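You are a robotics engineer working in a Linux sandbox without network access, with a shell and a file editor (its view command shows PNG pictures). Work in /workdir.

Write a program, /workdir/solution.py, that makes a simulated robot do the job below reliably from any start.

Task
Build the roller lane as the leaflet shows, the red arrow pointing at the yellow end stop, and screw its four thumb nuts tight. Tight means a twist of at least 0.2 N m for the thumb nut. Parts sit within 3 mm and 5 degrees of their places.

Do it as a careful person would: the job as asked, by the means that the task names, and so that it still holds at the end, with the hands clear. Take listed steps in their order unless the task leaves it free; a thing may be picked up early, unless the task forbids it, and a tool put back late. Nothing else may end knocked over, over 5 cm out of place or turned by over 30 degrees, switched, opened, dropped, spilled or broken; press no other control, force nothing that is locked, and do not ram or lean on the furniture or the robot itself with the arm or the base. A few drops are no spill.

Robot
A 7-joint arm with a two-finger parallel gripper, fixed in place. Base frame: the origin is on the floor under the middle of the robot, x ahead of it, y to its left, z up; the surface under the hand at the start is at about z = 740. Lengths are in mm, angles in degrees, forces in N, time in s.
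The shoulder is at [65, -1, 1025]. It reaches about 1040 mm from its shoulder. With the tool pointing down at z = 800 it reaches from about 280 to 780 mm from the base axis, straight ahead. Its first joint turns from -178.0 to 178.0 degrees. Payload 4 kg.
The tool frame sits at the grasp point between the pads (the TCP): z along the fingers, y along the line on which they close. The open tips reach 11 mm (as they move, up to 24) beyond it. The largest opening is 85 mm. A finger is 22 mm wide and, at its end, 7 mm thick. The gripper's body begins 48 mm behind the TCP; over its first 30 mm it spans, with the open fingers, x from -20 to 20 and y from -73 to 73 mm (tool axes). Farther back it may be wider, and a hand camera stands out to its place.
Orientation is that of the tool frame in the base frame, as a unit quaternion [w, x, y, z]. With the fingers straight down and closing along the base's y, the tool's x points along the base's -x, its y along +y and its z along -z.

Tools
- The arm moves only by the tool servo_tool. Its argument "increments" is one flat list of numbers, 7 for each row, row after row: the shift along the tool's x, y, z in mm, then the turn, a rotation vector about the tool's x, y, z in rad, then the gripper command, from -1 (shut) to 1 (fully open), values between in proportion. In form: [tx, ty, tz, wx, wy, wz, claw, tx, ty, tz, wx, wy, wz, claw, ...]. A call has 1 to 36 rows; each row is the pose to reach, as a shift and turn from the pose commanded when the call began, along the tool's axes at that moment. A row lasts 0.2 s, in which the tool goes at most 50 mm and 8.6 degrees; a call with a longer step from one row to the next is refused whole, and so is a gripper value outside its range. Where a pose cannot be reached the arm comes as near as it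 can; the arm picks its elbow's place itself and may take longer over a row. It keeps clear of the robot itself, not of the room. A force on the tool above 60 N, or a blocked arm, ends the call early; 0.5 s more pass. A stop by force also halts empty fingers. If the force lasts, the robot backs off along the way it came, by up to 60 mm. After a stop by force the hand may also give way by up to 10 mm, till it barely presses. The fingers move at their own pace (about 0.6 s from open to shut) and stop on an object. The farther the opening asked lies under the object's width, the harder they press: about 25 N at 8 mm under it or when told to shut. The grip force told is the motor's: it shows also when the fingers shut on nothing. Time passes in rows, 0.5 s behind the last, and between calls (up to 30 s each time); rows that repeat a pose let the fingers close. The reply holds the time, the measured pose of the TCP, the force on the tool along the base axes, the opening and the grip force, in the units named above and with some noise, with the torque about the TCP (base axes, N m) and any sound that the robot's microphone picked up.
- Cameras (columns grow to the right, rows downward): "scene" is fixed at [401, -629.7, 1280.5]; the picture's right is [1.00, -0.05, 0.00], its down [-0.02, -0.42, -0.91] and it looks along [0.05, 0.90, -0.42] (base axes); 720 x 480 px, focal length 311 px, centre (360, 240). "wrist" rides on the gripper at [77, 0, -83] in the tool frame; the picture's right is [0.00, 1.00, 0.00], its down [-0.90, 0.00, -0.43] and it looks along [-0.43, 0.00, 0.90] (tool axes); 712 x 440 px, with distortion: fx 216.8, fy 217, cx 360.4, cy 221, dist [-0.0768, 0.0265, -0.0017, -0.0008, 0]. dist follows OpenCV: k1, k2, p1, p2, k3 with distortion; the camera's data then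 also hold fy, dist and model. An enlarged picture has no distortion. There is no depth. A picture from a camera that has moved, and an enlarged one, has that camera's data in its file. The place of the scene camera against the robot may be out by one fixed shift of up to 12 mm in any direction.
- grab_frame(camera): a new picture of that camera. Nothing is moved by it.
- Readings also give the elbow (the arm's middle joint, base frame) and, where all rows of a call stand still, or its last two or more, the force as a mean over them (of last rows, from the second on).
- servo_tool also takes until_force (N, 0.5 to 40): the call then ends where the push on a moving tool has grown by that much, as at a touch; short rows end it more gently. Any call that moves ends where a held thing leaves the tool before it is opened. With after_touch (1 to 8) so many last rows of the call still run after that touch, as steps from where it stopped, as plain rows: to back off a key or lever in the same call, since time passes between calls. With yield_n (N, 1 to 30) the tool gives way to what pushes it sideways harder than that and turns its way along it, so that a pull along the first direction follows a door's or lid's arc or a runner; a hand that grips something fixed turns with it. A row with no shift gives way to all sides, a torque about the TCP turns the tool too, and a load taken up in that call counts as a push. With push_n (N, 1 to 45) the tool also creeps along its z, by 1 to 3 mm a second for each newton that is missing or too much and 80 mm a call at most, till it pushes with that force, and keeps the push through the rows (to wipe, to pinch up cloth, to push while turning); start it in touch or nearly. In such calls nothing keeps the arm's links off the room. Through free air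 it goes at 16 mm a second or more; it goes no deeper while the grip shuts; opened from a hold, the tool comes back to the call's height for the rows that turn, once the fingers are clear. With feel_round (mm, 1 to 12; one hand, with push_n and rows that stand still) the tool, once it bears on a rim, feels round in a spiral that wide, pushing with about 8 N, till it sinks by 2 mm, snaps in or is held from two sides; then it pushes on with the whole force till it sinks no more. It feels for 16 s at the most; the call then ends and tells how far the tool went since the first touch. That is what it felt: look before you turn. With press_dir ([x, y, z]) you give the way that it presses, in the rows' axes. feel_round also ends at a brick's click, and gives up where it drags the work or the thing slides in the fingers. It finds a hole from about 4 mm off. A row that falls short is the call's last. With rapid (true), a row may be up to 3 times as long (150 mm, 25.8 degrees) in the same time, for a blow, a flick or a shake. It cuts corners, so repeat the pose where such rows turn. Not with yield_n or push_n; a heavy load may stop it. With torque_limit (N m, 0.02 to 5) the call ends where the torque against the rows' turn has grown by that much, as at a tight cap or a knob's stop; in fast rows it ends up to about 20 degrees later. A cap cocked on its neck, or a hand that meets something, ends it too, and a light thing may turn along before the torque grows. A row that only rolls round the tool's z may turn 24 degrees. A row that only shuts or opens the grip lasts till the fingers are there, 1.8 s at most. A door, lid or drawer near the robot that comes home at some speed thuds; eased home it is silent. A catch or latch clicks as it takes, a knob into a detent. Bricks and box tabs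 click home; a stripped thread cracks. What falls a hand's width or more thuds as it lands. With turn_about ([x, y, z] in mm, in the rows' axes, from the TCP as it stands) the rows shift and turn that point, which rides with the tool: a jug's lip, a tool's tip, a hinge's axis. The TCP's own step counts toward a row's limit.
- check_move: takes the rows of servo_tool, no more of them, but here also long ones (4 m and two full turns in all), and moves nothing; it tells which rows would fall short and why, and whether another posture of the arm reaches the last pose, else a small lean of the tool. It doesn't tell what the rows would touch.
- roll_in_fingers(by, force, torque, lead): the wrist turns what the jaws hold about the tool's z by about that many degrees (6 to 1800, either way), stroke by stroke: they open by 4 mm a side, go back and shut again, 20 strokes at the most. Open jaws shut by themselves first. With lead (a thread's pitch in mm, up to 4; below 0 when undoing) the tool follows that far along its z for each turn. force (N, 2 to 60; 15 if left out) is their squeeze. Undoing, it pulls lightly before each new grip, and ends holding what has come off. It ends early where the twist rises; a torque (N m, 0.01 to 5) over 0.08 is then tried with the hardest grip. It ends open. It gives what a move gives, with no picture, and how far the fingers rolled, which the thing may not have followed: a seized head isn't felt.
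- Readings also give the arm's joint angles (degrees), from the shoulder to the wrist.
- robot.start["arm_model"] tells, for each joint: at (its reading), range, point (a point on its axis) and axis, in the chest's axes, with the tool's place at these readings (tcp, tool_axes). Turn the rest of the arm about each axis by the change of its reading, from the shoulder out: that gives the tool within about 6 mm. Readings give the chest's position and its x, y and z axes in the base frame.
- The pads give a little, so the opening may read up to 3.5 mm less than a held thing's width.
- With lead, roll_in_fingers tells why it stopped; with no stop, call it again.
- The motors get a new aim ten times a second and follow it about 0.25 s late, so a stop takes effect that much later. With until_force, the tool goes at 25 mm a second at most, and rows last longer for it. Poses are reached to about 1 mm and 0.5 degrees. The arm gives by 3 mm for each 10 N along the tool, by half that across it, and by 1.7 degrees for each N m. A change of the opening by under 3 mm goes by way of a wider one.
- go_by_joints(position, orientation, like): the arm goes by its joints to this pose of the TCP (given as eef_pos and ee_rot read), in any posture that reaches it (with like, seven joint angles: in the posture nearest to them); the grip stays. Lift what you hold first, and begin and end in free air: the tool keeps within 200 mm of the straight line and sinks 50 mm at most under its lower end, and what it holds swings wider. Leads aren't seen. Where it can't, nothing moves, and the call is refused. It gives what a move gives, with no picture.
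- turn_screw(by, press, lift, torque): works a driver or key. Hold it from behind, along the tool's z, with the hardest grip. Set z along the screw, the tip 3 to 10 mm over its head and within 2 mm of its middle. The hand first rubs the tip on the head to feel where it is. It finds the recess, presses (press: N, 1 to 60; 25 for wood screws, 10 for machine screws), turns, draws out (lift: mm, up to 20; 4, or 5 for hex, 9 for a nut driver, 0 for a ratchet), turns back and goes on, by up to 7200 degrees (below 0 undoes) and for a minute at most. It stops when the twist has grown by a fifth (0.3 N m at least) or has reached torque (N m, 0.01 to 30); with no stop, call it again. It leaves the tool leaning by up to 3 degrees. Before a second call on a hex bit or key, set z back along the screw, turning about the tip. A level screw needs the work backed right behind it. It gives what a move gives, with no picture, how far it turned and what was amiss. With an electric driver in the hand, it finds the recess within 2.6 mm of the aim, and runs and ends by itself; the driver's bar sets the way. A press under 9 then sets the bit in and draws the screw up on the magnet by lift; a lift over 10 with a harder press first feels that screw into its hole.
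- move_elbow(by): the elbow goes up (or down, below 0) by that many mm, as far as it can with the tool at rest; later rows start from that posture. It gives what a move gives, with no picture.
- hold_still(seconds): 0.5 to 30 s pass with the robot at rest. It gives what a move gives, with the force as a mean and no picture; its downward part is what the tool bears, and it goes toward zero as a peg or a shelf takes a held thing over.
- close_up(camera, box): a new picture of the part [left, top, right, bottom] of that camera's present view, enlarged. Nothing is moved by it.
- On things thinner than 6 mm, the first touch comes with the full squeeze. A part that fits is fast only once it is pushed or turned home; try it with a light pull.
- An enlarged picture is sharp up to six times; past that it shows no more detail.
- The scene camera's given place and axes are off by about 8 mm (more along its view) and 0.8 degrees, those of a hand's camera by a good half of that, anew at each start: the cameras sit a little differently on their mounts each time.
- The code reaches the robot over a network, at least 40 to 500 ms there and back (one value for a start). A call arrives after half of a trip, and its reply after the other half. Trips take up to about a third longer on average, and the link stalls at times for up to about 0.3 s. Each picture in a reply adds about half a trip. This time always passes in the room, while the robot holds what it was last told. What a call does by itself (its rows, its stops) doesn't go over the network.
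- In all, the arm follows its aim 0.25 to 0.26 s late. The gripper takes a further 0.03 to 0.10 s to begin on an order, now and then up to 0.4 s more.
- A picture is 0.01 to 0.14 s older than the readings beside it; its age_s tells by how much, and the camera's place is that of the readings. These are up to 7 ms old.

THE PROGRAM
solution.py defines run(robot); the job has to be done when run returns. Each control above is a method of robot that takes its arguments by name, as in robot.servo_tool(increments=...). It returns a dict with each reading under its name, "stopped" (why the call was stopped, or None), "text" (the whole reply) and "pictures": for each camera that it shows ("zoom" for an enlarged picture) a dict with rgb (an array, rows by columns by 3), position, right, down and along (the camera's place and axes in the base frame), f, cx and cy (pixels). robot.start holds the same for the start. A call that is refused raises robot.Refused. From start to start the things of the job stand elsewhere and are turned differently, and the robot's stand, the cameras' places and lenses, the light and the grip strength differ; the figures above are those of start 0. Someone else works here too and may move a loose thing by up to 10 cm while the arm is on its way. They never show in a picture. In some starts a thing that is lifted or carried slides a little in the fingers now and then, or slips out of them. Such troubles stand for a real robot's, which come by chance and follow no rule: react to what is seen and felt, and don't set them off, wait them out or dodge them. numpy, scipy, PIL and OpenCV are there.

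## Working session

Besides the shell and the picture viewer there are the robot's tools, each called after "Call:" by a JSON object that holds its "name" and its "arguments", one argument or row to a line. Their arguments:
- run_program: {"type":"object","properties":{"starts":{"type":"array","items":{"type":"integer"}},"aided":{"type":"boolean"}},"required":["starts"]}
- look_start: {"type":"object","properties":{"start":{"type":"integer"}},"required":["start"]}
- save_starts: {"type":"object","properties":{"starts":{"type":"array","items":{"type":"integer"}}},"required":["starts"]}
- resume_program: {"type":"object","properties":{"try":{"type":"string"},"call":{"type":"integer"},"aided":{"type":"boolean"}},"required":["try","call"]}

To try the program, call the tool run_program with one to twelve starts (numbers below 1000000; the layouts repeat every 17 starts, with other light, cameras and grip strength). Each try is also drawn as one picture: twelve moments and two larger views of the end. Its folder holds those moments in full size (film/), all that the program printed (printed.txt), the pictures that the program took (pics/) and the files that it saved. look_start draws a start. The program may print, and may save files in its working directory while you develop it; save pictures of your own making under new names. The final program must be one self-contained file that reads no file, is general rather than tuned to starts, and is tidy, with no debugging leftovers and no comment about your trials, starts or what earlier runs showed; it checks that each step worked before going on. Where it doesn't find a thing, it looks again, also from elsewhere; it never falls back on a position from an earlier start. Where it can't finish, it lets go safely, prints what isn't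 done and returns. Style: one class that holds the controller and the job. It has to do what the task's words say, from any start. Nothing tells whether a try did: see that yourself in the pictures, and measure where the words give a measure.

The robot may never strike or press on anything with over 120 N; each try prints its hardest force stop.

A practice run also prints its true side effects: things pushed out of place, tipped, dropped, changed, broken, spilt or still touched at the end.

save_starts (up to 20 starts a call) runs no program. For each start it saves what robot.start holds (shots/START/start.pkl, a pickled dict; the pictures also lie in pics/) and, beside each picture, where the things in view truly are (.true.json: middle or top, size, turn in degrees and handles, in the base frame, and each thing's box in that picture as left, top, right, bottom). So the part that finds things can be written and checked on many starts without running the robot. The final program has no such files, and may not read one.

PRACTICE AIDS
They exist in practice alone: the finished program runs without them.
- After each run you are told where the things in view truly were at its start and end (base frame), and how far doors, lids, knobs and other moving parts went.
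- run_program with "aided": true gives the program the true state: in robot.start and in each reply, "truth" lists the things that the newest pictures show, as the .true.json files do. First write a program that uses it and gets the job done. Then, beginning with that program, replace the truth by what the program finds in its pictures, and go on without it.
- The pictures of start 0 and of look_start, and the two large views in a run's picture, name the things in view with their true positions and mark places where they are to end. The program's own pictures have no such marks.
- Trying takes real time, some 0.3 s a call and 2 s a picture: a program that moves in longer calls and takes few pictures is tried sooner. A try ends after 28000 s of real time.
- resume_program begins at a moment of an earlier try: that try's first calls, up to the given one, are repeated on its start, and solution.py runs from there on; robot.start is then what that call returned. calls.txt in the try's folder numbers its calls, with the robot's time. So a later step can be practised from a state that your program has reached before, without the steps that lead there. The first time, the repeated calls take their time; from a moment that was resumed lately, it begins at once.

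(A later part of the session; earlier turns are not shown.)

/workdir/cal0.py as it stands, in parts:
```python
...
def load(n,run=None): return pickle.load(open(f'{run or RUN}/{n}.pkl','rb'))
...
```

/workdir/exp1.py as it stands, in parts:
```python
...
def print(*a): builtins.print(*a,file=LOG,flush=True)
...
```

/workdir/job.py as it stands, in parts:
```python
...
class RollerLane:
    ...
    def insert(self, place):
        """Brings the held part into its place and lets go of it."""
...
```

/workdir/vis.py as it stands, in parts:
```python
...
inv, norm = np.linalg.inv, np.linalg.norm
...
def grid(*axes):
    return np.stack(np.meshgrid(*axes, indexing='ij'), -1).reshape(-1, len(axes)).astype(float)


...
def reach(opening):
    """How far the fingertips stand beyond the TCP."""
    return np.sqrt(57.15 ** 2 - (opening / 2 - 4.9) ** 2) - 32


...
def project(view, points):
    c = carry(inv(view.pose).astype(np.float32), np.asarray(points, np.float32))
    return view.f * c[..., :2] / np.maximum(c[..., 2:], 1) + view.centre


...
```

```bash
cd /workdir && cat vis.py | sed -n 1,330p
```

```text
"""Builds the roller lane. Lengths are in mm, angles in degrees, poses are 4 x 4 matrices."""
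from itertools import product
from types import SimpleNamespace as Record

import cv2
import numpy as np
from scipy.spatial import ConvexHull
from scipy.spatial.transform import Rotation

inv, norm = np.linalg.inv, np.linalg.norm
cv2.setNumThreads(1)


# ------------------------------------------------------------------ poses and solids

def pose(x=0.0, y=0.0, z=0.0, about_x=0.0, about_y=0.0, about_z=0.0):
    """A shift and a rotation vector as a pose; arrays give a stack of poses."""
    shift, turn = (np.stack(np.broadcast_arrays(*v), -1) for v in ((x, y, z), (about_x, about_y, about_z)))
    T = np.tile(np.eye(4), (shift + turn).shape[:-1] + (1, 1))
    T[..., :3, :3] = Rotation.from_rotvec(np.radians(turn, dtype=float)).as_matrix()
    T[..., :3, 3] = shift
    return T


def unpose(T):
    return np.r_[T[:3, 3], np.degrees(Rotation.from_matrix(T[:3, :3]).as_rotvec())]


def carry(T, points):
    return points @ np.ascontiguousarray(np.swapaxes(T[..., :3, :3], -1, -2)) + T[..., None, :3, 3]


def heading(v):
    return np.degrees(np.arctan2(v[1], v[0]))


def grid(*axes):
    return np.stack(np.meshgrid(*axes, indexing='ij'), -1).reshape(-1, len(axes)).astype(float)


def span(half, step):
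    count = int(np.ceil(half / step))
    return np.linspace(-half, half, 2 * count + 1)


def circle(radius, z, count=12):
    a = np.arange(count) * 2 * np.pi / count
    return np.c_[radius * np.cos(a), radius * np.sin(a), np.full(count, z)]


def ramp(x, low, high):
    return np.clip((x - low) / (high - low), 0, 1)


def solid(x, y, z, axis=None):
    """A box, or the cylinder along that axis inside it; a lone number is a half width."""
    ends = np.array([(-r, r) if np.isscalar(r) else sorted(r) for r in (x, y, z)], float)
    return ends.mean(1), np.diff(ends)[:, 0] / 2, axis


def distance(solids, points, limit=5.0):
    """How far the points are from the nearest solid, up to the limit; below 0 inside."""
    flat = np.ascontiguousarray(points.reshape(-1, 3).T, np.float32)
    low, high = flat.min(1, initial=np.inf), flat.max(1, initial=-np.inf)
    nearest = np.full(flat.shape[1], limit, np.float32)
    for middle, half, axis in solids:
        if (middle + half + limit > low).all() and (middle - half - limit < high).all():
            q = abs(flat - middle[:, None].astype(np.float32))
            if axis is not None:
                q[axis - 1], q[axis - 2] = np.hypot(q[axis - 1], q[axis - 2]), -1000
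            q -= half[:, None].astype(np.float32)
            nearest = np.minimum(nearest, norm(np.maximum(q, 0), axis=0) + np.minimum(q.max(0), 0))
    return nearest.reshape(points.shape[:-1])


def stroke(a, b, step):
    """Points and tangents along a straight edge."""
    count = max(2, round(step * np.sqrt(norm(b - a))))
    along = (np.arange(count)[:, None] + 0.5) / count
    return np.c_[a + along * (b - a), np.tile((b - a) / norm(b - a), (count, 1))]


def ring(middle, radius, axis, step):
    """Points and tangents along a round edge."""
    out = np.roll(circle(1, 0, round(7 * step * np.sqrt(radius))), axis + 1, 1)
    return np.c_[middle + radius * out, np.cross(np.eye(3)[axis], out)]


def outline(model, eye, step):
    """The model's edges and contours for an eye at that place in the model's own frame."""
    edges = [ring(np.array(middle, float), radius, 2, step) for middle, radius in model.holes]
    edges += [stroke(a, b, step) for a, b in zip(model.drawing, np.roll(model.drawing, 1, 0))]
    for i, (middle, half, axis) in enumerate(model.solids):
        if axis is None:
            corners = middle + half * grid(*[(-1, 1)] * 3)
            own = [stroke(corners[k], corners[k + bit], step)
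                   for bit in (1, 2, 4) for k in range(8) if not k & bit]
        else:
            along, radius = np.eye(3)[axis], half[axis - 1]
            ends = [middle + side * half[axis] * along for side in (-1, 1)]
            out = (eye - middle) * (1 - along)
            lean = min(radius / max(norm(out), 1e-6), 1)
            own = [ring(end, radius, axis, step) for end in ends]
            for side in (-1, 1) if lean < 1 else ():
                rim = lean * (lean * out + side * np.sqrt(1 - lean ** 2) * np.cross(along, out))
                own.append(stroke(ends[0] + rim, ends[1] + rim, step))
        own = np.vstack(own)
        others = model.solids[:i] + model.solids[i + 1:]
        edges.append(own[distance(others, own[:, :3]) > 0.05])
    return np.vstack(edges)


# ------------------------------------------------------------------ the things

def model(solids, colour=None, inside=None, around=(), holes=(), drawing=(), step=1.5, **more):
    """Shape and look of a thing: points that show its colour, and groups of points that don't."""
    return Record(solids=solids, colour=colour, inside=inside, around=around, holes=holes,
                  drawing=np.array(drawing, float), step=step, **more)


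def bar(length, width, z, gap):
    """Probe points on and around a slender thing."""
    along = np.linspace(-1, 1, 13) * (length - 3)
    around = [grid(along[1::2], [side * (width + gap)], [z]) for side in (-1, 1)]
    around.append(grid([-length - 2 * gap - 2, length + 2 * gap + 2], [-0.7 * width, 0.7 * width], [z]))
    return dict(inside=grid(along, [-0.4 * width, 0.4 * width], [z]), around=around)


def plate(height, colour, pads):
    solids = [solid(66, 3, (0, height)), solid(66, 11, (0, 4)), solid(85, 3, (25, 35))]
    solids += [solid((29 * side, 53 * side), 6, (50, 66)) for side in pads]
    inside = np.vstack([grid(span(62, 21), [0], [height - 1]), grid([-81, -72, 72, 81], [0], [33]),
                        grid([-62, 0, 62], [-8, 8], [3]), grid([-15, 15], [0], [20])])
    return model(solids, colour, inside, [circle(110, 20)], rests=[0], radius=85, width=6, tips=height - 22,
                 form='plate')


def roller(colour):
    solids = [solid(64, 14, 14, 0), solid(67.5, 12, 12, 0), solid(85, 4, 4, 0)]
    return model(solids, colour, **bar(64, 14, 0, 5), step=1.5, rests=[20, 14], radius=85, width=28, tips=-8,
                 form='roller')


def strip(width, height, colour, tips):
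    holes = [((x, 0, height), 4.5) for x in (-143, 143)]
    probes = bar(155, width / 2, height / 2, 7)
    probes['inside'] = probes['inside'] * (0.88, 1, 1)
    probes['inside'] = np.vstack([probes['inside'], grid([-152, 152], [-4, 4], [height / 2])])
    return model([solid(155, width / 2, (0, height))], colour, **probes, holes=holes, step=2,
                 rests=[12, 0], radius=155, width=width, tips=tips, form='strip')


def sleeve(solids, hole, colour, width, tips):
    middle, (radius, _, half), _ = solids[0]
    top = middle[2] + half
    inside = np.vstack([circle((radius + hole) / 2, top - 0.5), circle(radius - 3, middle[2] - half + 3, 4)])
    around = [circle(radius + 8, top / 2)] + [circle(0.7, top, 3)] * (colour == 'white')
    return model(solids, colour, inside, around, holes=[((0, 0, top), hole)], step=2.5, rests=[0], radius=0,
                 width=width, tips=tips, form='sleeve')


PARTS = {
    'end stop': plate(70, 'yellow', (-1, 1)),
    'entry plate': plate(39, 'blue', ()),
    'brake roller': roller('orange'),
    'steel roller': roller('steel'),
    'keeper strip': strip(16, 8, 'dark', 1.0),
    'spacer': sleeve([solid(7.75, 7.75, (0, 22), 2)], 4.3, 'white', 16, 6),
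    'guide rail': strip(22, 12, 'green', 2),
    'thumb nut': sleeve([solid(13.05, 13.05, (4, 16), 2), solid(8, 8, (0, 4), 2)], 4.55, 'red', 27, 3),
}

STUDS = [(x, y) for y in (78, -78) for x in (-143, 143)]
TEETH = [(-183.5, -173.4), (-161.6, -121.8), (121.8, 161.6), (173.4, 183.5)]
TEETH += [(x - 16.2, x + 16.2) for x in (-92, -46, 0, 46, 92)]
ARROW_SHAPE = [(x, y, 6) for x, y in
               ((-25, -5.4), (-25, 5.4), (6, 5.4), (6, 15), (25, 0), (6, -15), (6, -5.4))]
ARROW = model([], 'red', np.r_[grid([-22, -12, -2, 8, 15], [-3, 3], [6]), grid([9], [-9, 9], [6])],
              [grid([-20, -10, 0], [-10, 10], [6]), grid([-29, 20, 29], [-11, 11], [6])],
              drawing=ARROW_SHAPE, step=3, rests=[0], radius=25, width=10)
FRAME = model([solid(183.5, 86, (0, 5))]
              + [solid(183.5, (70 * side, 86 * side), (0, 28)) for side in (-1, 1)]
              + [solid(tooth, (70 * side, 86 * side), (28, 40)) for tooth in TEETH for side in (-1, 1)]
              + [solid((x - 3, x + 3), (y - 3, y + 3), (40, 94), 2) for x, y in STUDS],
              drawing=ARROW_SHAPE, step=1)


# The leaflet is a sheet that leans back from its lower edge, with a prop behind it.
LEAN = pose(about_x=-32)
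LEAFLET = model([solid(212, (0, 90), (0, 300))], 'white',
                np.r_[grid(span(200, 40), [0], [9]), grid([-200, 200], [0], [30, 55, 80])],
                [grid(span(200, 40), [0], [-12]), grid([-224, 224], [0], [15, 40, 65])])

# The leaflet's steps: each part with its places in the frame, whose x is the way of the arrow.
STEPS = [
    ('end stop', [pose(167.5, 0, 5, about_z=90)]),
    ('entry plate', [pose(-167.5, 0, 5, about_z=90)]),
    ('brake roller', [pose(x, 0, 32, about_z=90) for x in (-23, 115)]),
    ('steel roller', [pose(x, 0, 32, about_z=90) for x in (-115, -69, 23, 69)]),
    ('keeper strip', [pose(0, y, 40) for y in (78, -78)]),
    ('spacer', [pose(x, y, 48) for x, y in STUDS]),
    ('guide rail', [pose(0, y, 70) for y in (78, -78)]),
    ('thumb nut', [pose(x, y, 82) for x, y in STUDS]),
]
STUD_TIP, THREAD_START, THREAD_END, THREAD_PITCH = 95, 88, 78, 1.0
NUT_TORQUE = 0.3


def assembly(placed):
    """The frame with these parts in their places, as one model."""
    solids = list(FRAME.solids)
    for name, place in placed:
        axes = abs(place[:3, :3]).round()
        solids += [(carry(place, middle[None])[0], axes @ half, axis if axis is None else axes[:, axis].argmax())
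                   for middle, half, axis in PARTS[name].solids]
    return model(solids, drawing=ARROW_SHAPE, step=1)


# ------------------------------------------------------------------ the arm

SHOULDER, UPPER_ARM, FOREARM, WRIST = np.array([60, 0, 1024.8]), 420.8, 314.3, 309.5
DOWN = pose(about_y=180)


def attitude(yaw, pitch=0.0, roll=0.0):
    """The tool pointing down, its camera looking towards yaw."""
    return pose(about_z=yaw) @ pose(about_x=roll) @ pose(about_y=pitch) @ DOWN


def to_polar(T):
    """Azimuth, radius and height about the shoulder, then yaw, pitch and roll; yaw 0 looks at the robot."""
    out = T[:3, 3] - SHOULDER
    azimuth = heading(out)
    turned = pose(about_z=-azimuth - 180) @ T @ DOWN
    yaw, roll, pitch = Rotation.from_matrix(turned[:3, :3]).as_euler('ZXY', degrees=True)
    return np.array([azimuth, norm(out[:2]), T[2, 3], yaw, pitch, roll])


def from_polar(azimuth, radius, height, yaw, pitch, roll):
    return pose(*SHOULDER[:2], height, about_z=azimuth) @ pose(radius) @ attitude(yaw + 180, pitch, roll)


def joints_for(T):
    """Joint angles with the elbow straight up, or None out of reach."""
    wrist = T[:3, 3] - WRIST * T[:3, 2] - SHOULDER
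    far = norm(wrist)
    if not UPPER_ARM - FOREARM < far < UPPER_ARM + FOREARM:
        return None
    elbow = np.degrees(np.arccos((far ** 2 - UPPER_ARM ** 2 - FOREARM ** 2) / (2 * UPPER_ARM * FOREARM)))
    lift = np.degrees(np.arctan2(norm(wrist[:2]), wrist[2])
                      - np.arccos((far ** 2 + UPPER_ARM ** 2 - FOREARM ** 2) / (2 * far * UPPER_ARM)))
    rest = pose(about_y=-lift - elbow) @ pose(about_z=-heading(wrist)) @ T @ pose(about_z=180)
    a, b, c = Rotation.from_matrix(rest[:3, :3]).as_euler('ZYZ', degrees=True)
    return np.array([heading(wrist), lift, 0, elbow, -a, b, -c])


def strain(T):
    """A cost that grows as the pose nears the arm's limits."""
    joints = joints_for(T)
    if joints is None:
        return 1000.0
    elbow, twist, bend, roll = abs(joints[3:])
    over = np.maximum([-10 - joints[1], 30 - elbow, 3 * (elbow - 138), (twist - 60) / 3, bend - 105, 14 - bend,
                       (roll - 110) / 2], 0)
    return float((over ** 2).sum() / 5 + roll / 60)


def reach(opening):
    """How far the fingertips stand beyond the TCP."""
    return np.sqrt(57.15 ** 2 - (opening / 2 - 4.9) ** 2) - 32


def hand(opening):
    """The gripper and its camera in the tool frame."""
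    gap, tip = opening / 2, reach(opening)
    solids = [solid(22, 45, (-80, -48)), solid(46, 46, (-320, -75), 2), solid((30, 100), 46, (-125, -88))]
    for side in (-1, 1):
        solids += [solid(11, (side * gap, side * (gap + 7)), (tip - 40, tip)),
                   solid(11, (side * gap, side * (gap + 14)), (tip - 45, tip - 14)),
                   solid(19, (side * gap, side * (gap + 30)), (tip - 60, tip - 38)),
                   solid(19, (side * gap, side * (52 + gap / 2)), (-80, tip - 52))]
    return model(solids)


def skin(thing, step):
    """Points all over the thing's solids."""
    points = []
    for middle, half, axis in thing.solids:
        cloud = middle + grid(*[span(h, max(step, h / 3)) for h in half])
        points.append(cloud[abs(distance([(middle, half, axis)], cloud) + 1.5) < 1.6])
    return np.vstack(points)


# ------------------------------------------------------------------ pictures

def project(view, points):
    c = carry(inv(view.pose).astype(np.float32), np.asarray(points, np.float32))
    return view.f * c[..., :2] / np.maximum(c[..., 2:], 1) + view.centre


def lookup(image, pixels):
    """The image's values at these pixels, 0 outside it."""
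    flat = pixels.reshape(-1, 2).astype(np.float32)
    padded = np.pad(flat, ((0, -len(flat) % 1024), (0, 0))).reshape(-1, 1024, 2)
    values = cv2.remap(image, padded, None, cv2.INTER_LINEAR)
    return values.reshape((-1,) + image.shape[2:])[:len(flat)].reshape(pixels.shape[:-1] + image.shape[2:])


def cut_out(view, points):
    """The part of the picture around the points."""
    pixels = project(view, points)
    low = np.clip(pixels.min(0) - 16, 0, view.size - 16).astype(int)
    high = np.clip(pixels.max(0) + 16, low + 16, view.size).astype(int)
    return Record(**vars(view) | dict(rgb=view.rgb[low[1]:high[1], low[0]:high[0]], size=high - low,
                                      centre=view.centre - low.astype(np.float32), maps={}))


def logarithm(view):
    return np.log(view.rgb.astype(np.float32) + 8)


def mat_colour(views):
    """The commonest bluish colour, which is that of the bench mat, as a logarithm."""
    logs = np.vstack([cv2.blur(logarithm(view), (5, 5)).reshape(-1, 3)[::23].copy() for view in views])
    a, b = logs[:, 0] - logs[:, 1], logs[:, 2] - logs[:, 1]
    likely = (logs[:, 1] > 3.6) & (logs[:, 1] < 5.2) & (b - a > 0.05)
    counts, a_edges, b_edges = np.histogram2d(a[likely], b[likely], 40, [[-0.8, 0.4], [-0.4, 0.8]])
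    i, j = np.unravel_index(cv2.GaussianBlur(counts, (0, 0), 1).argmax(), counts.shape)
    near = likely & (abs(a - a_edges[i] - 0.015) < 0.05) & (abs(b - b_edges[j] - 0.015) < 0.05)
    return np.median(logs[near], 0)
```

```bash
cd /workdir && cat exp4.py; cat dbg.py; ls runs/015_start116; cat runs/015_start116/log.txt | cut -c1-200
```

```text
def run(robot):
    r=robot.grab_frame(camera='wrist');st={**robot.start,**r}
    class P:
        start=st;Refused=robot.Refused
        def __getattr__(s,k):return getattr(robot,k)
    me=RollerLane(P());c=to_polar(me.tool)[:3];me.opening=38.;L=open('log.txt','w');n=[0]
    def photo():
        me.roll(60);me.settle(from_polar(*c,60,0,0),0.5);me.load()
        v=me.look(carry(me.tool,grid([-16,16],[-16,16],[5,20])));import pickle
        pickle.dump(dict(rgb=v.rgb,told=v.told,f=v.f,centre=v.centre,tool=me.tool),open(f'n{n[0]:02d}.pkl','wb'));n[0]+=1
    photo()
    for t in (.3,.3,.3,.4,.4,.5,.5,.6,.6,.8,1.0,1.5):
        o=robot.roll_in_fingers(by=120,force=15,torque=t,lead=1.0);me.read(o);me.aim=me.tool
        print(n[0],t,o.get('fingers rolled'),o.get('strokes'),o['stopped'],[l for l in o['text'].split('\n') if 'sound' in l or 'heard' in l],file=L,flush=True);photo()
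    me.line(pose(z=60)@me.aim,10)


# ---- development hooks
import resource as _rs, pickle as _pk, traceback as _tb, builtins as _b, time as _time
np.set_printoptions(precision=2,suppress=True,linewidth=250)
_LOG=open('log.txt','w');_ST=Record(n=0,me=None,truth=None,depth=0)
def log(*a): _b.print(f"{_ST.me.reply['time'] if _ST.me else 0:.0f}",' '.join(' '.join(str(x) for x in a).split()),file=_LOG,flush=True)
def print(*a): log('PRINT',*a);_b.print(f"{_ST.me.reply['time']:.0f}",*a)
def _u(T): return unpose(T).round(1)
def _tr(name,near):
    t=_ST.truth
    if not t:return None
    t=[x for x in (t['things'] if isinstance(t,dict) else t) if x['name']==name]
    if not t:return None
    x=min(t,key=lambda x:norm(np.array(x['centre'])-near));return x if norm(np.array(x['centre'])-near)<150 else None
def _mid(thing,at):
    lo=np.min([m-h for m,h,_ in thing.solids],0);hi=np.max([m+h for m,h,_ in thing.solids],0);return carry(at,((lo+hi)/2)[None])[0]
def _err(name,at,axes=None):
    c=_mid(PARTS[name],at);x=_tr(name,c)
    if not x:return ''
    return f"TRUE-off {((at if axes is None else axes)[:3,:3].T@(x['centre']-c)).round(1)} tilt {x.get('tilt')}"
class _Rob:
    def __init__(s,r): s._r=r
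    def __getattr__(s,k):
        f=getattr(s._r,k)
        if k in('start','Refused'):return f
        def g(**kw):
            o=f(**kw);_ST.n+=1
            if k=='close_up':_ST.truth=o.get('truth')
            elif o.get('stopped') or 'sound' in o['text'] or 'heard' in o['text']: log('   !',k,o.get('stopped') and o['stopped'][:70],[l for l in o['text'].split('\n') if 'sound' in l or 'heard' in l])
            return o
        return g
_fe=fit_edges
def fit_edges(views,thing,at,*a,**k):
    r=_fe(views,thing,at,*a,**k);_ST.last=(r[1],_u(inv(at)@r[0]));return r
_lo=locate
def locate(views,thing,at,*a):
    f=_lo(views,thing,at,*a)
    if len(a)==4:
        name=[n for n in PARTS if PARTS[n] is thing][0]
        log('  locate',[v.id for v in views],f'{f.contrast:.2f} {f.colour:.2f}',_u(f.at)[[0,1,2,5]],'moved',_u(inv(at)@f.at)[[0,1,2,5]],_err(name,f.at))
    return f
_KNOWN={}
def _watch(me):
    t=_ST.truth
    if not t:return
    for x in (t['things'] if isinstance(t,dict) else t):
        L=_KNOWN.setdefault(x['name'],[]);c=np.array(x['centre'])
        if me.held and norm(c-me.tool[:3,3])<90 and x['name']==me.held.name:continue
        if not any(norm(c-y)<4 for y in L):
            L.append(c)
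            if me.frame is not None and me.last_seen is not None:
                q=carry(inv(me.frame),c[None])[0]
                if abs(q[0])>190 or abs(q[1])>90 or x['name']=='lane frame':log('  NEWPOS',x['name'],c,x.get('yaw'),'tilt',x.get('tilt'))
class Dbg(RollerLane):
    def look(s,*a,**k):
        v=super().look(*a,**k);v.id=_ST.n;v.truth_=_ST.truth;_watch(s)
        d={k:x for k,x in vars(v).items() if k not in('log','maps','rgb','hiding')}
        d.update(jpg=cv2.imencode('.jpg',v.rgb,[1,97,cv2.IMWRITE_JPEG_SAMPLING_FACTOR,cv2.IMWRITE_JPEG_SAMPLING_FACTOR_444])[1],width=s.width,truth=_ST.truth,frame=s.frame,table=s.table,leaflet=s.leaflet,placed=list(s.placed),held=s.held and (s.held.name,s.held.at),fix=s.camera.fix,shift=s.camera.shift,t=s.reply['time'])
        _pk.dump(d,open(f'v{v.id:04d}.pkl','wb'));return v
    def send(s,poses,*a,**k):
        r=None
        try: r=super().send(poses,*a,**k);return r
        finally: log('    mv',len(poses),poses[-1][:3,3].round(1),'miss',_u(inv(poses[-1])@s.tool),r,'F',s.reply['ft_force'],s.reply['moment'],'w',s.width,s.joints.round().astype(int))
    def check_hold(s):
        h=s.held
        try: super().check_hold()
        except Trouble:
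            log('  LOST at',_u(s.tool@h.at)[:3],'from',_u(h.origin)[:3],'call',_ST.n);raise
    def look_around(s,spot,*a):
        log('  look_around',np.round(spot),a);super().look_around(spot,*a)
    def jiggle(s,p,h,size):
        log('  jiggle',f'{h:.1f}',size);super().jiggle(p,h,size)
    def load(s):
        r=super().load();log('    load',r.round(2));return r
    def swing(s,g):
        j=s.joints;super().swing(g);log('swing',j.round(),s.joints.round())
    def calibrate(s,a):
        r=super().calibrate(a);x=_tr('lane frame',a[:3,3]);log('calibrate',r,_ST.last[0],_u(s.camera.fix),s.camera.shift,s.frame is not None and _u(s.frame),x and (x['centre'],x['yaw']));return r
    def find_parts(s,v,*a):
        t=_time.process_time();super().find_parts(v,*a);log('parts',v[0].id,f'{_time.process_time()-t:.0f}s',_rs.getrusage(0).ru_maxrss//1024,{n[:3]:[a[:2,3].round().astype(int).tolist() for a in s.loose[n]] for n in PARTS if s.loose[n]})
    def frame_in_place(s,v):
        r=super().frame_in_place(v);log('  frame_in_place',v.id,r,f'{_ST.last[0]:.2f}',_ST.last[1][[0,1,5]]);return r
    def measure_frame(s):
        f=s.frame;super().measure_frame();x=_tr('lane frame',f[:3,3]);log('measure_frame',_ST.n,f'{_ST.last[0]:.2f}',_u(inv(f)@s.frame)[[0,1,5]],_u(s.frame)[[0,1,5]],x and (x['centre'],x['yaw']))
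    def measure_hold(s,*a):
        h=s.held.at;super().measure_hold(*a);d=_u(inv(h)@s.held.at)
        log('  hold',_ST.n,f'{_ST.last[0]:.2f}',('APPLIED',d) if abs(d).max()>.1 else '',_err(s.held.name,s.tool@h),'w',s.width)
    def plan_grasp(s,thing,at,turn=None):
        p=super().plan_grasp(thing,at,turn)
        if turn is not None:log('  plan',p.angles,f'{p.cost:.0f}')
        return p
    def pick(s,n):
        log('PICK',n,'call',_ST.n);super().pick(n)
    def lower(s,place,*a,**k):
        t=s.reply['time'];super().lower(place,*a,**k);log('  lowered',np.round(a[:1],1),_u(inv(s.frame@place)@s.tool@s.held.at),f"{s.reply['time']-t:.0f}s")
    def roll(s,*a,**k):
        r=super().roll(*a,**k)
        if k:_ST.turns.append(round(r))
        return r
    def screw_on(s,p):
        _ST.turns=[];r=super().screw_on(p);log('  screwed',r,_ST.turns);return r
    def inspect(s,n,p):
        n0=_ST.n
        try: r=super().inspect(n,p)
        finally: log('  seen',_ST.n,_ST.n-n0,f'{_ST.last[0]:.2f}',_err(n,s.frame@p))
        if not s.sits(n,p,r) or PARTS[n].form=='plate':log('   off',_u(inv(s.frame@p)@r))
        return r
    def withdraw(s):
        nut=PARTS['thumb nut']
        if len(s.placed)==20 and _ST.truth and CHECK_NUTS:
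          for n,p in s.placed[-4:]:
            c=to_polar(s.frame@p@pose(z=4.5+reach(nut.width)))[:3];s.opening=40.
            s.travel(pose(z=40)@from_polar(*c,20,0,0));s.settle(from_polar(*c,20,0,0));s.grip(0);m0=s.load();out=[]
            for k in range(12):
                s.roll(20-1.0*(k+1),8,trim=False);m=s.load()-m0;out.append((round(20-to_polar(s.tool)[3],1),round(m[5],2)))
                if abs(m[5])>.22:break
            s.grip(40);s.line(pose(z=45)@s.aim,10);log('NUTCHECK',out)
        super().withdraw();log('END',_ST.n,_rs.getrusage(0).ru_maxrss//1024,f'cpu {_time.process_time():.0f}')
CHECK_NUTS=True
def run(robot):
    me=_ST.me=Dbg(_Rob(robot))
    try: me.build()
    except Exception: log(_tb.format_exc());raise
calls.txt
film
film.png
log.txt
n00.pkl
n01.pkl
n02.pkl
n03.pkl
n04.pkl
n05.pkl
n06.pkl
n07.pkl
n08.pkl
n09.pkl
n10.pkl
n11.pkl
n12.pkl
pics
printed.txt
solution.py
1 0.3 11.0 2 the twist at the wrist rose to the torque asked for []
2 0.3 0.0 0 the jaws are shut, and hold nothing []
3 0.3 0.0 0 the grip shut on nothing []
4 0.4 29.0 2 the twist at the wrist rose to the torque asked for []
5 0.4 1.0 2 the twist at the wrist rose to the torque asked for []
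6 0.5 22.0 2 the twist at the wrist rose to the torque asked for []
7 0.5 120.0 2 None []
8 0.6 120.0 2 None []
9 0.6 0.0 0 the grip shut on nothing []
10 0.8 120.0 2 None []
11 1.0 0.0 0 the jaws are shut, and hold nothing []
12 1.5 120.0 2 None []
```

```bash
cd /workdir && cat > /tmp/m.py <<'E'
import pickle,cv2,numpy as np
ims=[]
for i in range(13):
    d=pickle.load(open(f'runs/015_start116/n{i:02d}.pkl','rb'));im=d['rgb'];print(im.shape,d['tool'][:3,3].round(1))
    im=cv2.resize(im,(480,297));cv2.putText(im,str(i),(5,25),0,1,(255,255,0),2);ims.append(im)
while len(ims)%4: ims.append(np.zeros_like(ims[0]))
m=np.vstack([np.hstack(ims[i:i+4]) for i in range(0,len(ims),4)])
cv2.imwrite('/tmp/m.png',m[...,::-1])
E
python /tmp/m.py; cut -c1-250 runs/015_start116/calls.txt | grep -i roll_in; cat runs/015_start116/printed.txt | head
```

```text
(443, 712, 3) [533.6  23.6 859.7]
(443, 712, 3) [533.2  23.4 860.2]
(443, 712, 3) [533.6  24.1 860.3]
(443, 712, 3) [532.4  24.1 859.5]
(443, 712, 3) [533.4  23.7 859.8]
(443, 712, 3) [533.1  23.4 859.5]
(443, 712, 3) [533.1  23.9 858.8]
(443, 712, 3) [533.1  23.4 859.5]
(443, 712, 3) [532.7  23.5 860.4]
(443, 712, 3) [533.4  24.1 859.6]
(443, 712, 3) [532.8  24.1 860. ]
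(443, 712, 3) [533.1  23.6 859.7]
(443, 712, 3) [533.2  23.4 859.4]
238 408.6 s roll_in_fingers
246 417.2 s roll_in_fingers
254 424.8 s roll_in_fingers
262 443.4 s roll_in_fingers
267 458.1 s roll_in_fingers
273 482.0 s roll_in_fingers
278 496.4 s roll_in_fingers
286 513.7 s roll_in_fingers
294 523.0 s roll_in_fingers
299 535.1 s roll_in_fingers
304 542.0 s roll_in_fingers
309 553.1 s roll_in_fingers
```

View /tmp/m.png

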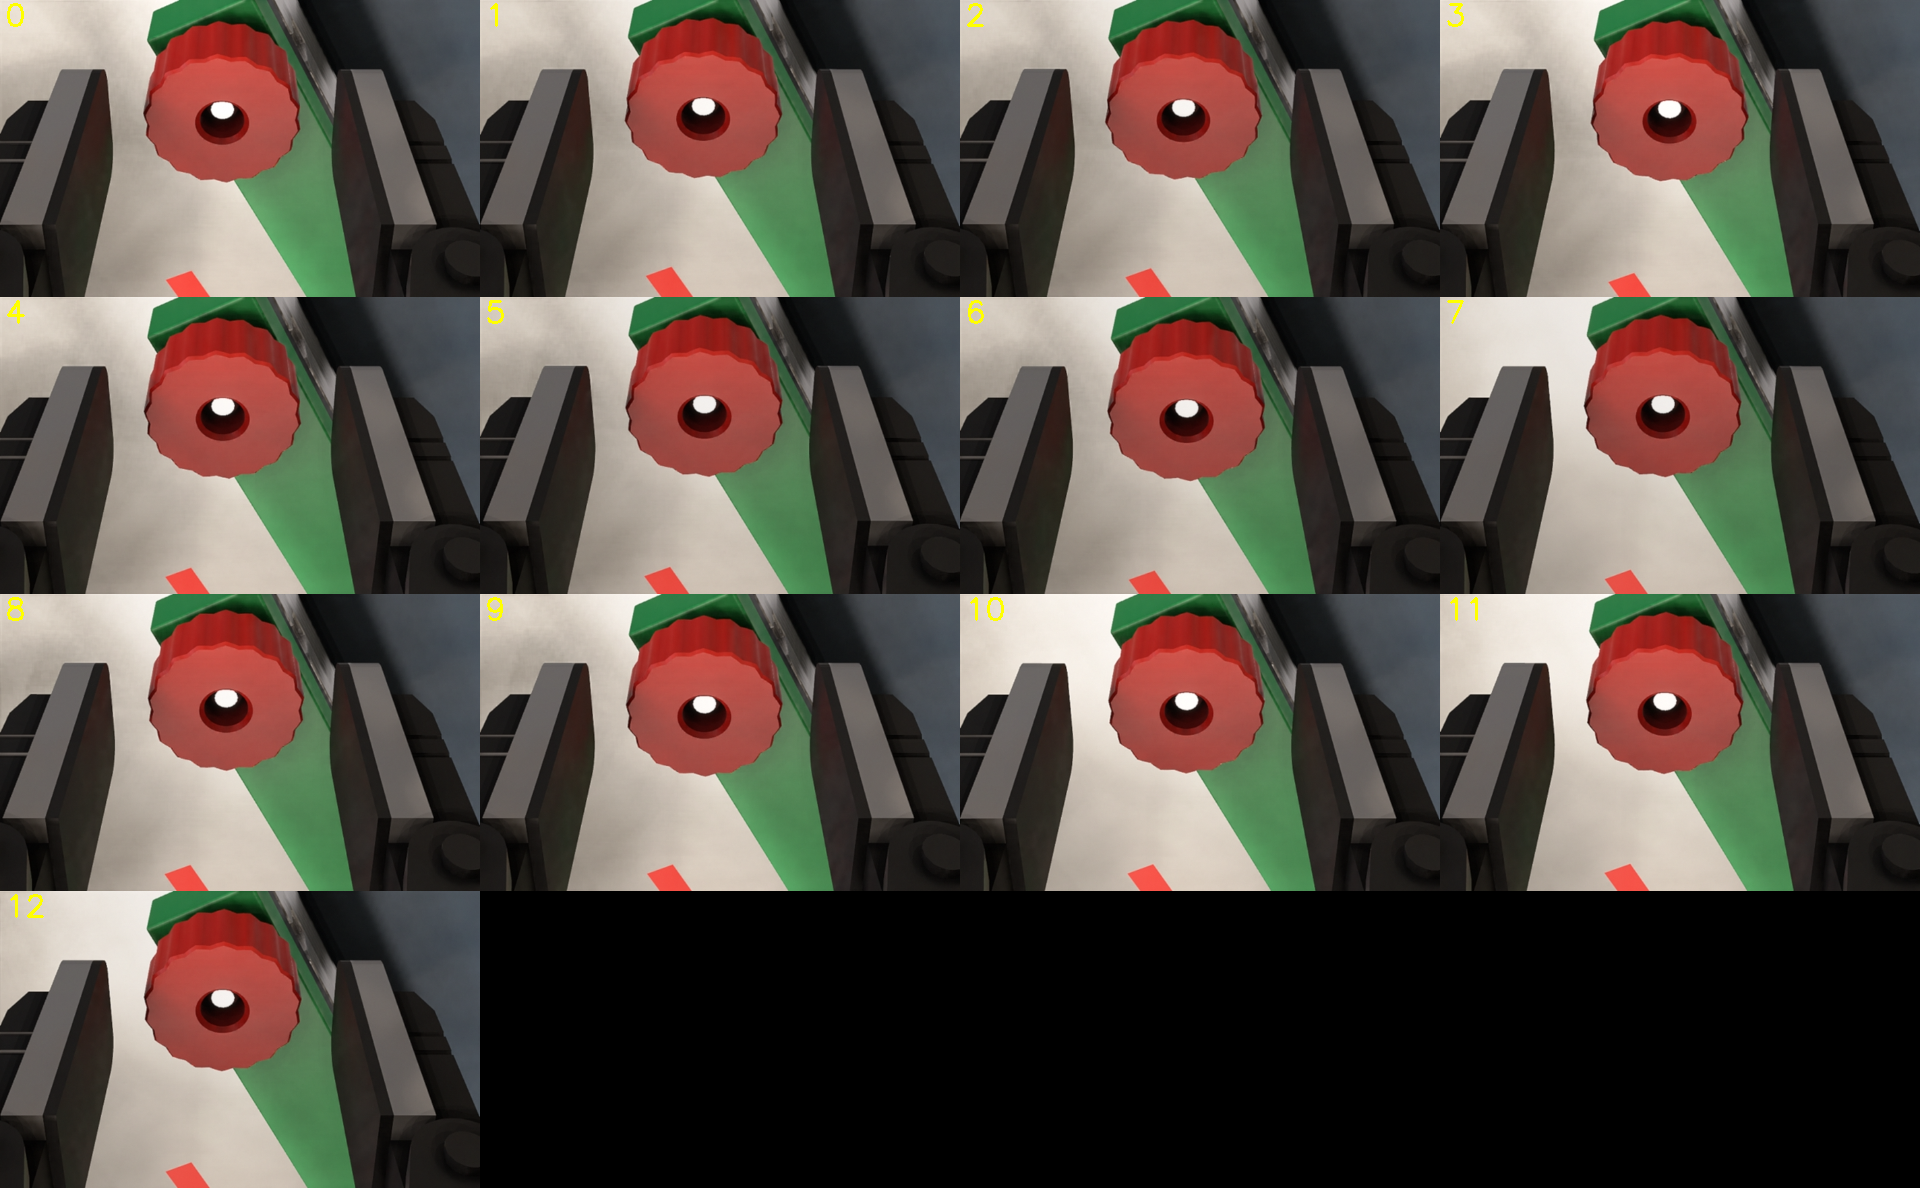

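```bash
cd /workdir && cat > /tmp/m2.py <<'E'
import pickle,cv2,numpy as np,sys
sys.path.insert(0,'/workdir')
from vis import *
out=[];tops=[]
for i in range(13):
    d=pickle.load(open(f'runs/015_start116/n{i:02d}.pkl','rb'));im=d['rgb']
    v=Record(pose=d['told'],f=d['f'],centre=d['centre'])
    # rectify on the plane of the nut's top
    z=d['tool'][2,3]-4.5-reach(27)+16
    c=d['tool'][:2,3];s=np.arange(-25,25,.1)
    P=grid(c[0]+s,c[1]+s,[z]);px=project(v,P).reshape(len(s),len(s),2).astype(np.float32)
    r=cv2.remap(im,px,None,cv2.INTER_CUBIC);tops.append(r)
m=np.vstack([np.hstack((tops+[tops[0]*0]*2)[i:i+5]) for i in (0,5,10)])
cv2.imwrite('/tmp/m.png',cv2.resize(m,None,fx=.7,fy=.7)[...,::-1])
for i,r in enumerate(tops):
    f=r.astype(float);red=(f[...,0]>1.5*f[...,1])&(f[...,0]>1.5*f[...,2])&(f[...,0]>60)
    n,l,st,ce=cv2.connectedComponentsWithStats(red.astype(np.uint8));k=1+st[1:,4].argmax()
    cn=max(cv2.findContours((l==k).astype(np.uint8),0,1)[0],key=len)[:,0].astype(float)
    # far side = away from the camera
    d=pickle.load(open(f'runs/015_start116/n{i:02d}.pkl','rb'));away=(d['tool'][:2,3]-d['told'][:2,3])[::-1];away/=norm(away)
    c=cn.mean(0)
    for _ in range(5):
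        q=cn-c;sel=(q@away)/norm(q,axis=1)<-0.0 if False else None
        break
    best=None
    for sg in (1,-1):
        c=cn.mean(0)
        for _ in range(6):
            q=cn-c;sel=sg*(q@away)/norm(q,axis=1)>0.25
            A=np.c_[2*cn[sel],np.ones(sel.sum())];x=np.linalg.lstsq(A,(cn[sel]**2).sum(1),rcond=None)[0];c=x[:2]
        q=cn[sel]-c;rr=norm(q,axis=1);a=np.arctan2(q[:,0],q[:,1])
        F=[((rr-rr.mean())*np.exp(-1j*n*a)).mean() for n in range(14,26)];n=np.argmax(np.abs(F))
        print(i,sg,f'r {rr.mean()/10:.2f} n {n+14} amp {abs(F[n])/5:.2f} ph20 {-np.degrees(np.angle(F[6]))/20:.1f} ph18 {-np.degrees(np.angle(F[4]))/18:.1f}',end=' | ')
    print()
E
python /tmp/m2.py; grep -c "nothing" runs/012_*/log.txt; grep -h roll_in_f runs/012_*/log.txt | cut -d' ' -f3- | sort | uniq -c
```

```text
0 1 r 12.69 n 18 amp 0.26 ph20 -6.8 ph18 6.2 | 0 -1 r 11.37 n 18 amp 0.21 ph20 -8.6 ph18 5.8 | 
1 1 r 12.66 n 18 amp 0.26 ph20 2.3 ph18 -4.0 | 1 -1 r 11.35 n 18 amp 0.22 ph20 2.3 ph18 -4.0 | 
2 1 r 12.65 n 18 amp 0.27 ph20 2.2 ph18 -3.9 | 2 -1 r 11.36 n 18 amp 0.22 ph20 2.4 ph18 -4.0 | 
3 1 r 12.70 n 18 amp 0.27 ph20 0.8 ph18 -3.9 | 3 -1 r 11.45 n 18 amp 0.21 ph20 2.6 ph18 -4.1 | 
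4 1 r 12.67 n 18 amp 0.26 ph20 -5.5 ph18 7.6 | 4 -1 r 11.38 n 18 amp 0.21 ph20 -6.6 ph18 7.4 | 
5 1 r 12.67 n 18 amp 0.26 ph20 -6.9 ph18 6.3 | 5 -1 r 11.38 n 18 amp 0.21 ph20 -7.3 ph18 6.0 | 
6 1 r 12.78 n 18 amp 0.26 ph20 -6.6 ph18 5.8 | 6 -1 r 11.47 n 18 amp 0.22 ph20 -7.4 ph18 5.5 | 
7 1 r 12.62 n 18 amp 0.26 ph20 -7.3 ph18 4.5 | 7 -1 r 11.37 n 18 amp 0.22 ph20 -7.8 ph18 4.2 | 
8 1 r 12.54 n 18 amp 0.25 ph20 8.9 ph18 3.4 | 8 -1 r 11.26 n 18 amp 0.22 ph20 7.4 ph18 3.2 | 
9 1 r 12.61 n 18 amp 0.26 ph20 8.5 ph18 3.4 | 9 -1 r 11.33 n 18 amp 0.22 ph20 7.7 ph18 3.2 | 
10 1 r 12.51 n 18 amp 0.26 ph20 8.3 ph18 2.5 | 10 -1 r 11.22 n 18 amp 0.21 ph20 -0.7 ph18 2.3 | 
11 1 r 12.59 n 18 amp 0.25 ph20 8.1 ph18 2.5 | 11 -1 r 11.31 n 18 amp 0.22 ph20 5.8 ph18 2.5 | 
12 1 r 12.58 n 18 amp 0.25 ph20 4.9 ph18 1.8 | 12 -1 r 11.33 n 18 amp 0.22 ph20 2.8 ph18 1.7 | 
runs/012_start102/log.txt:0
runs/012_start105/log.txt:0
runs/012_start106/log.txt:0
runs/012_start107/log.txt:0
runs/012_start108/log.txt:0
runs/012_start109/log.txt:0
runs/012_start111/log.txt:0
runs/012_start112/log.txt:0
runs/012_start113/log.txt:0
runs/012_start114/log.txt:0
runs/012_start116/log.txt:0
runs/012_start118/log.txt:0
     44 roll_in_fingers the twist at the wrist rose to the torque asked for []
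```

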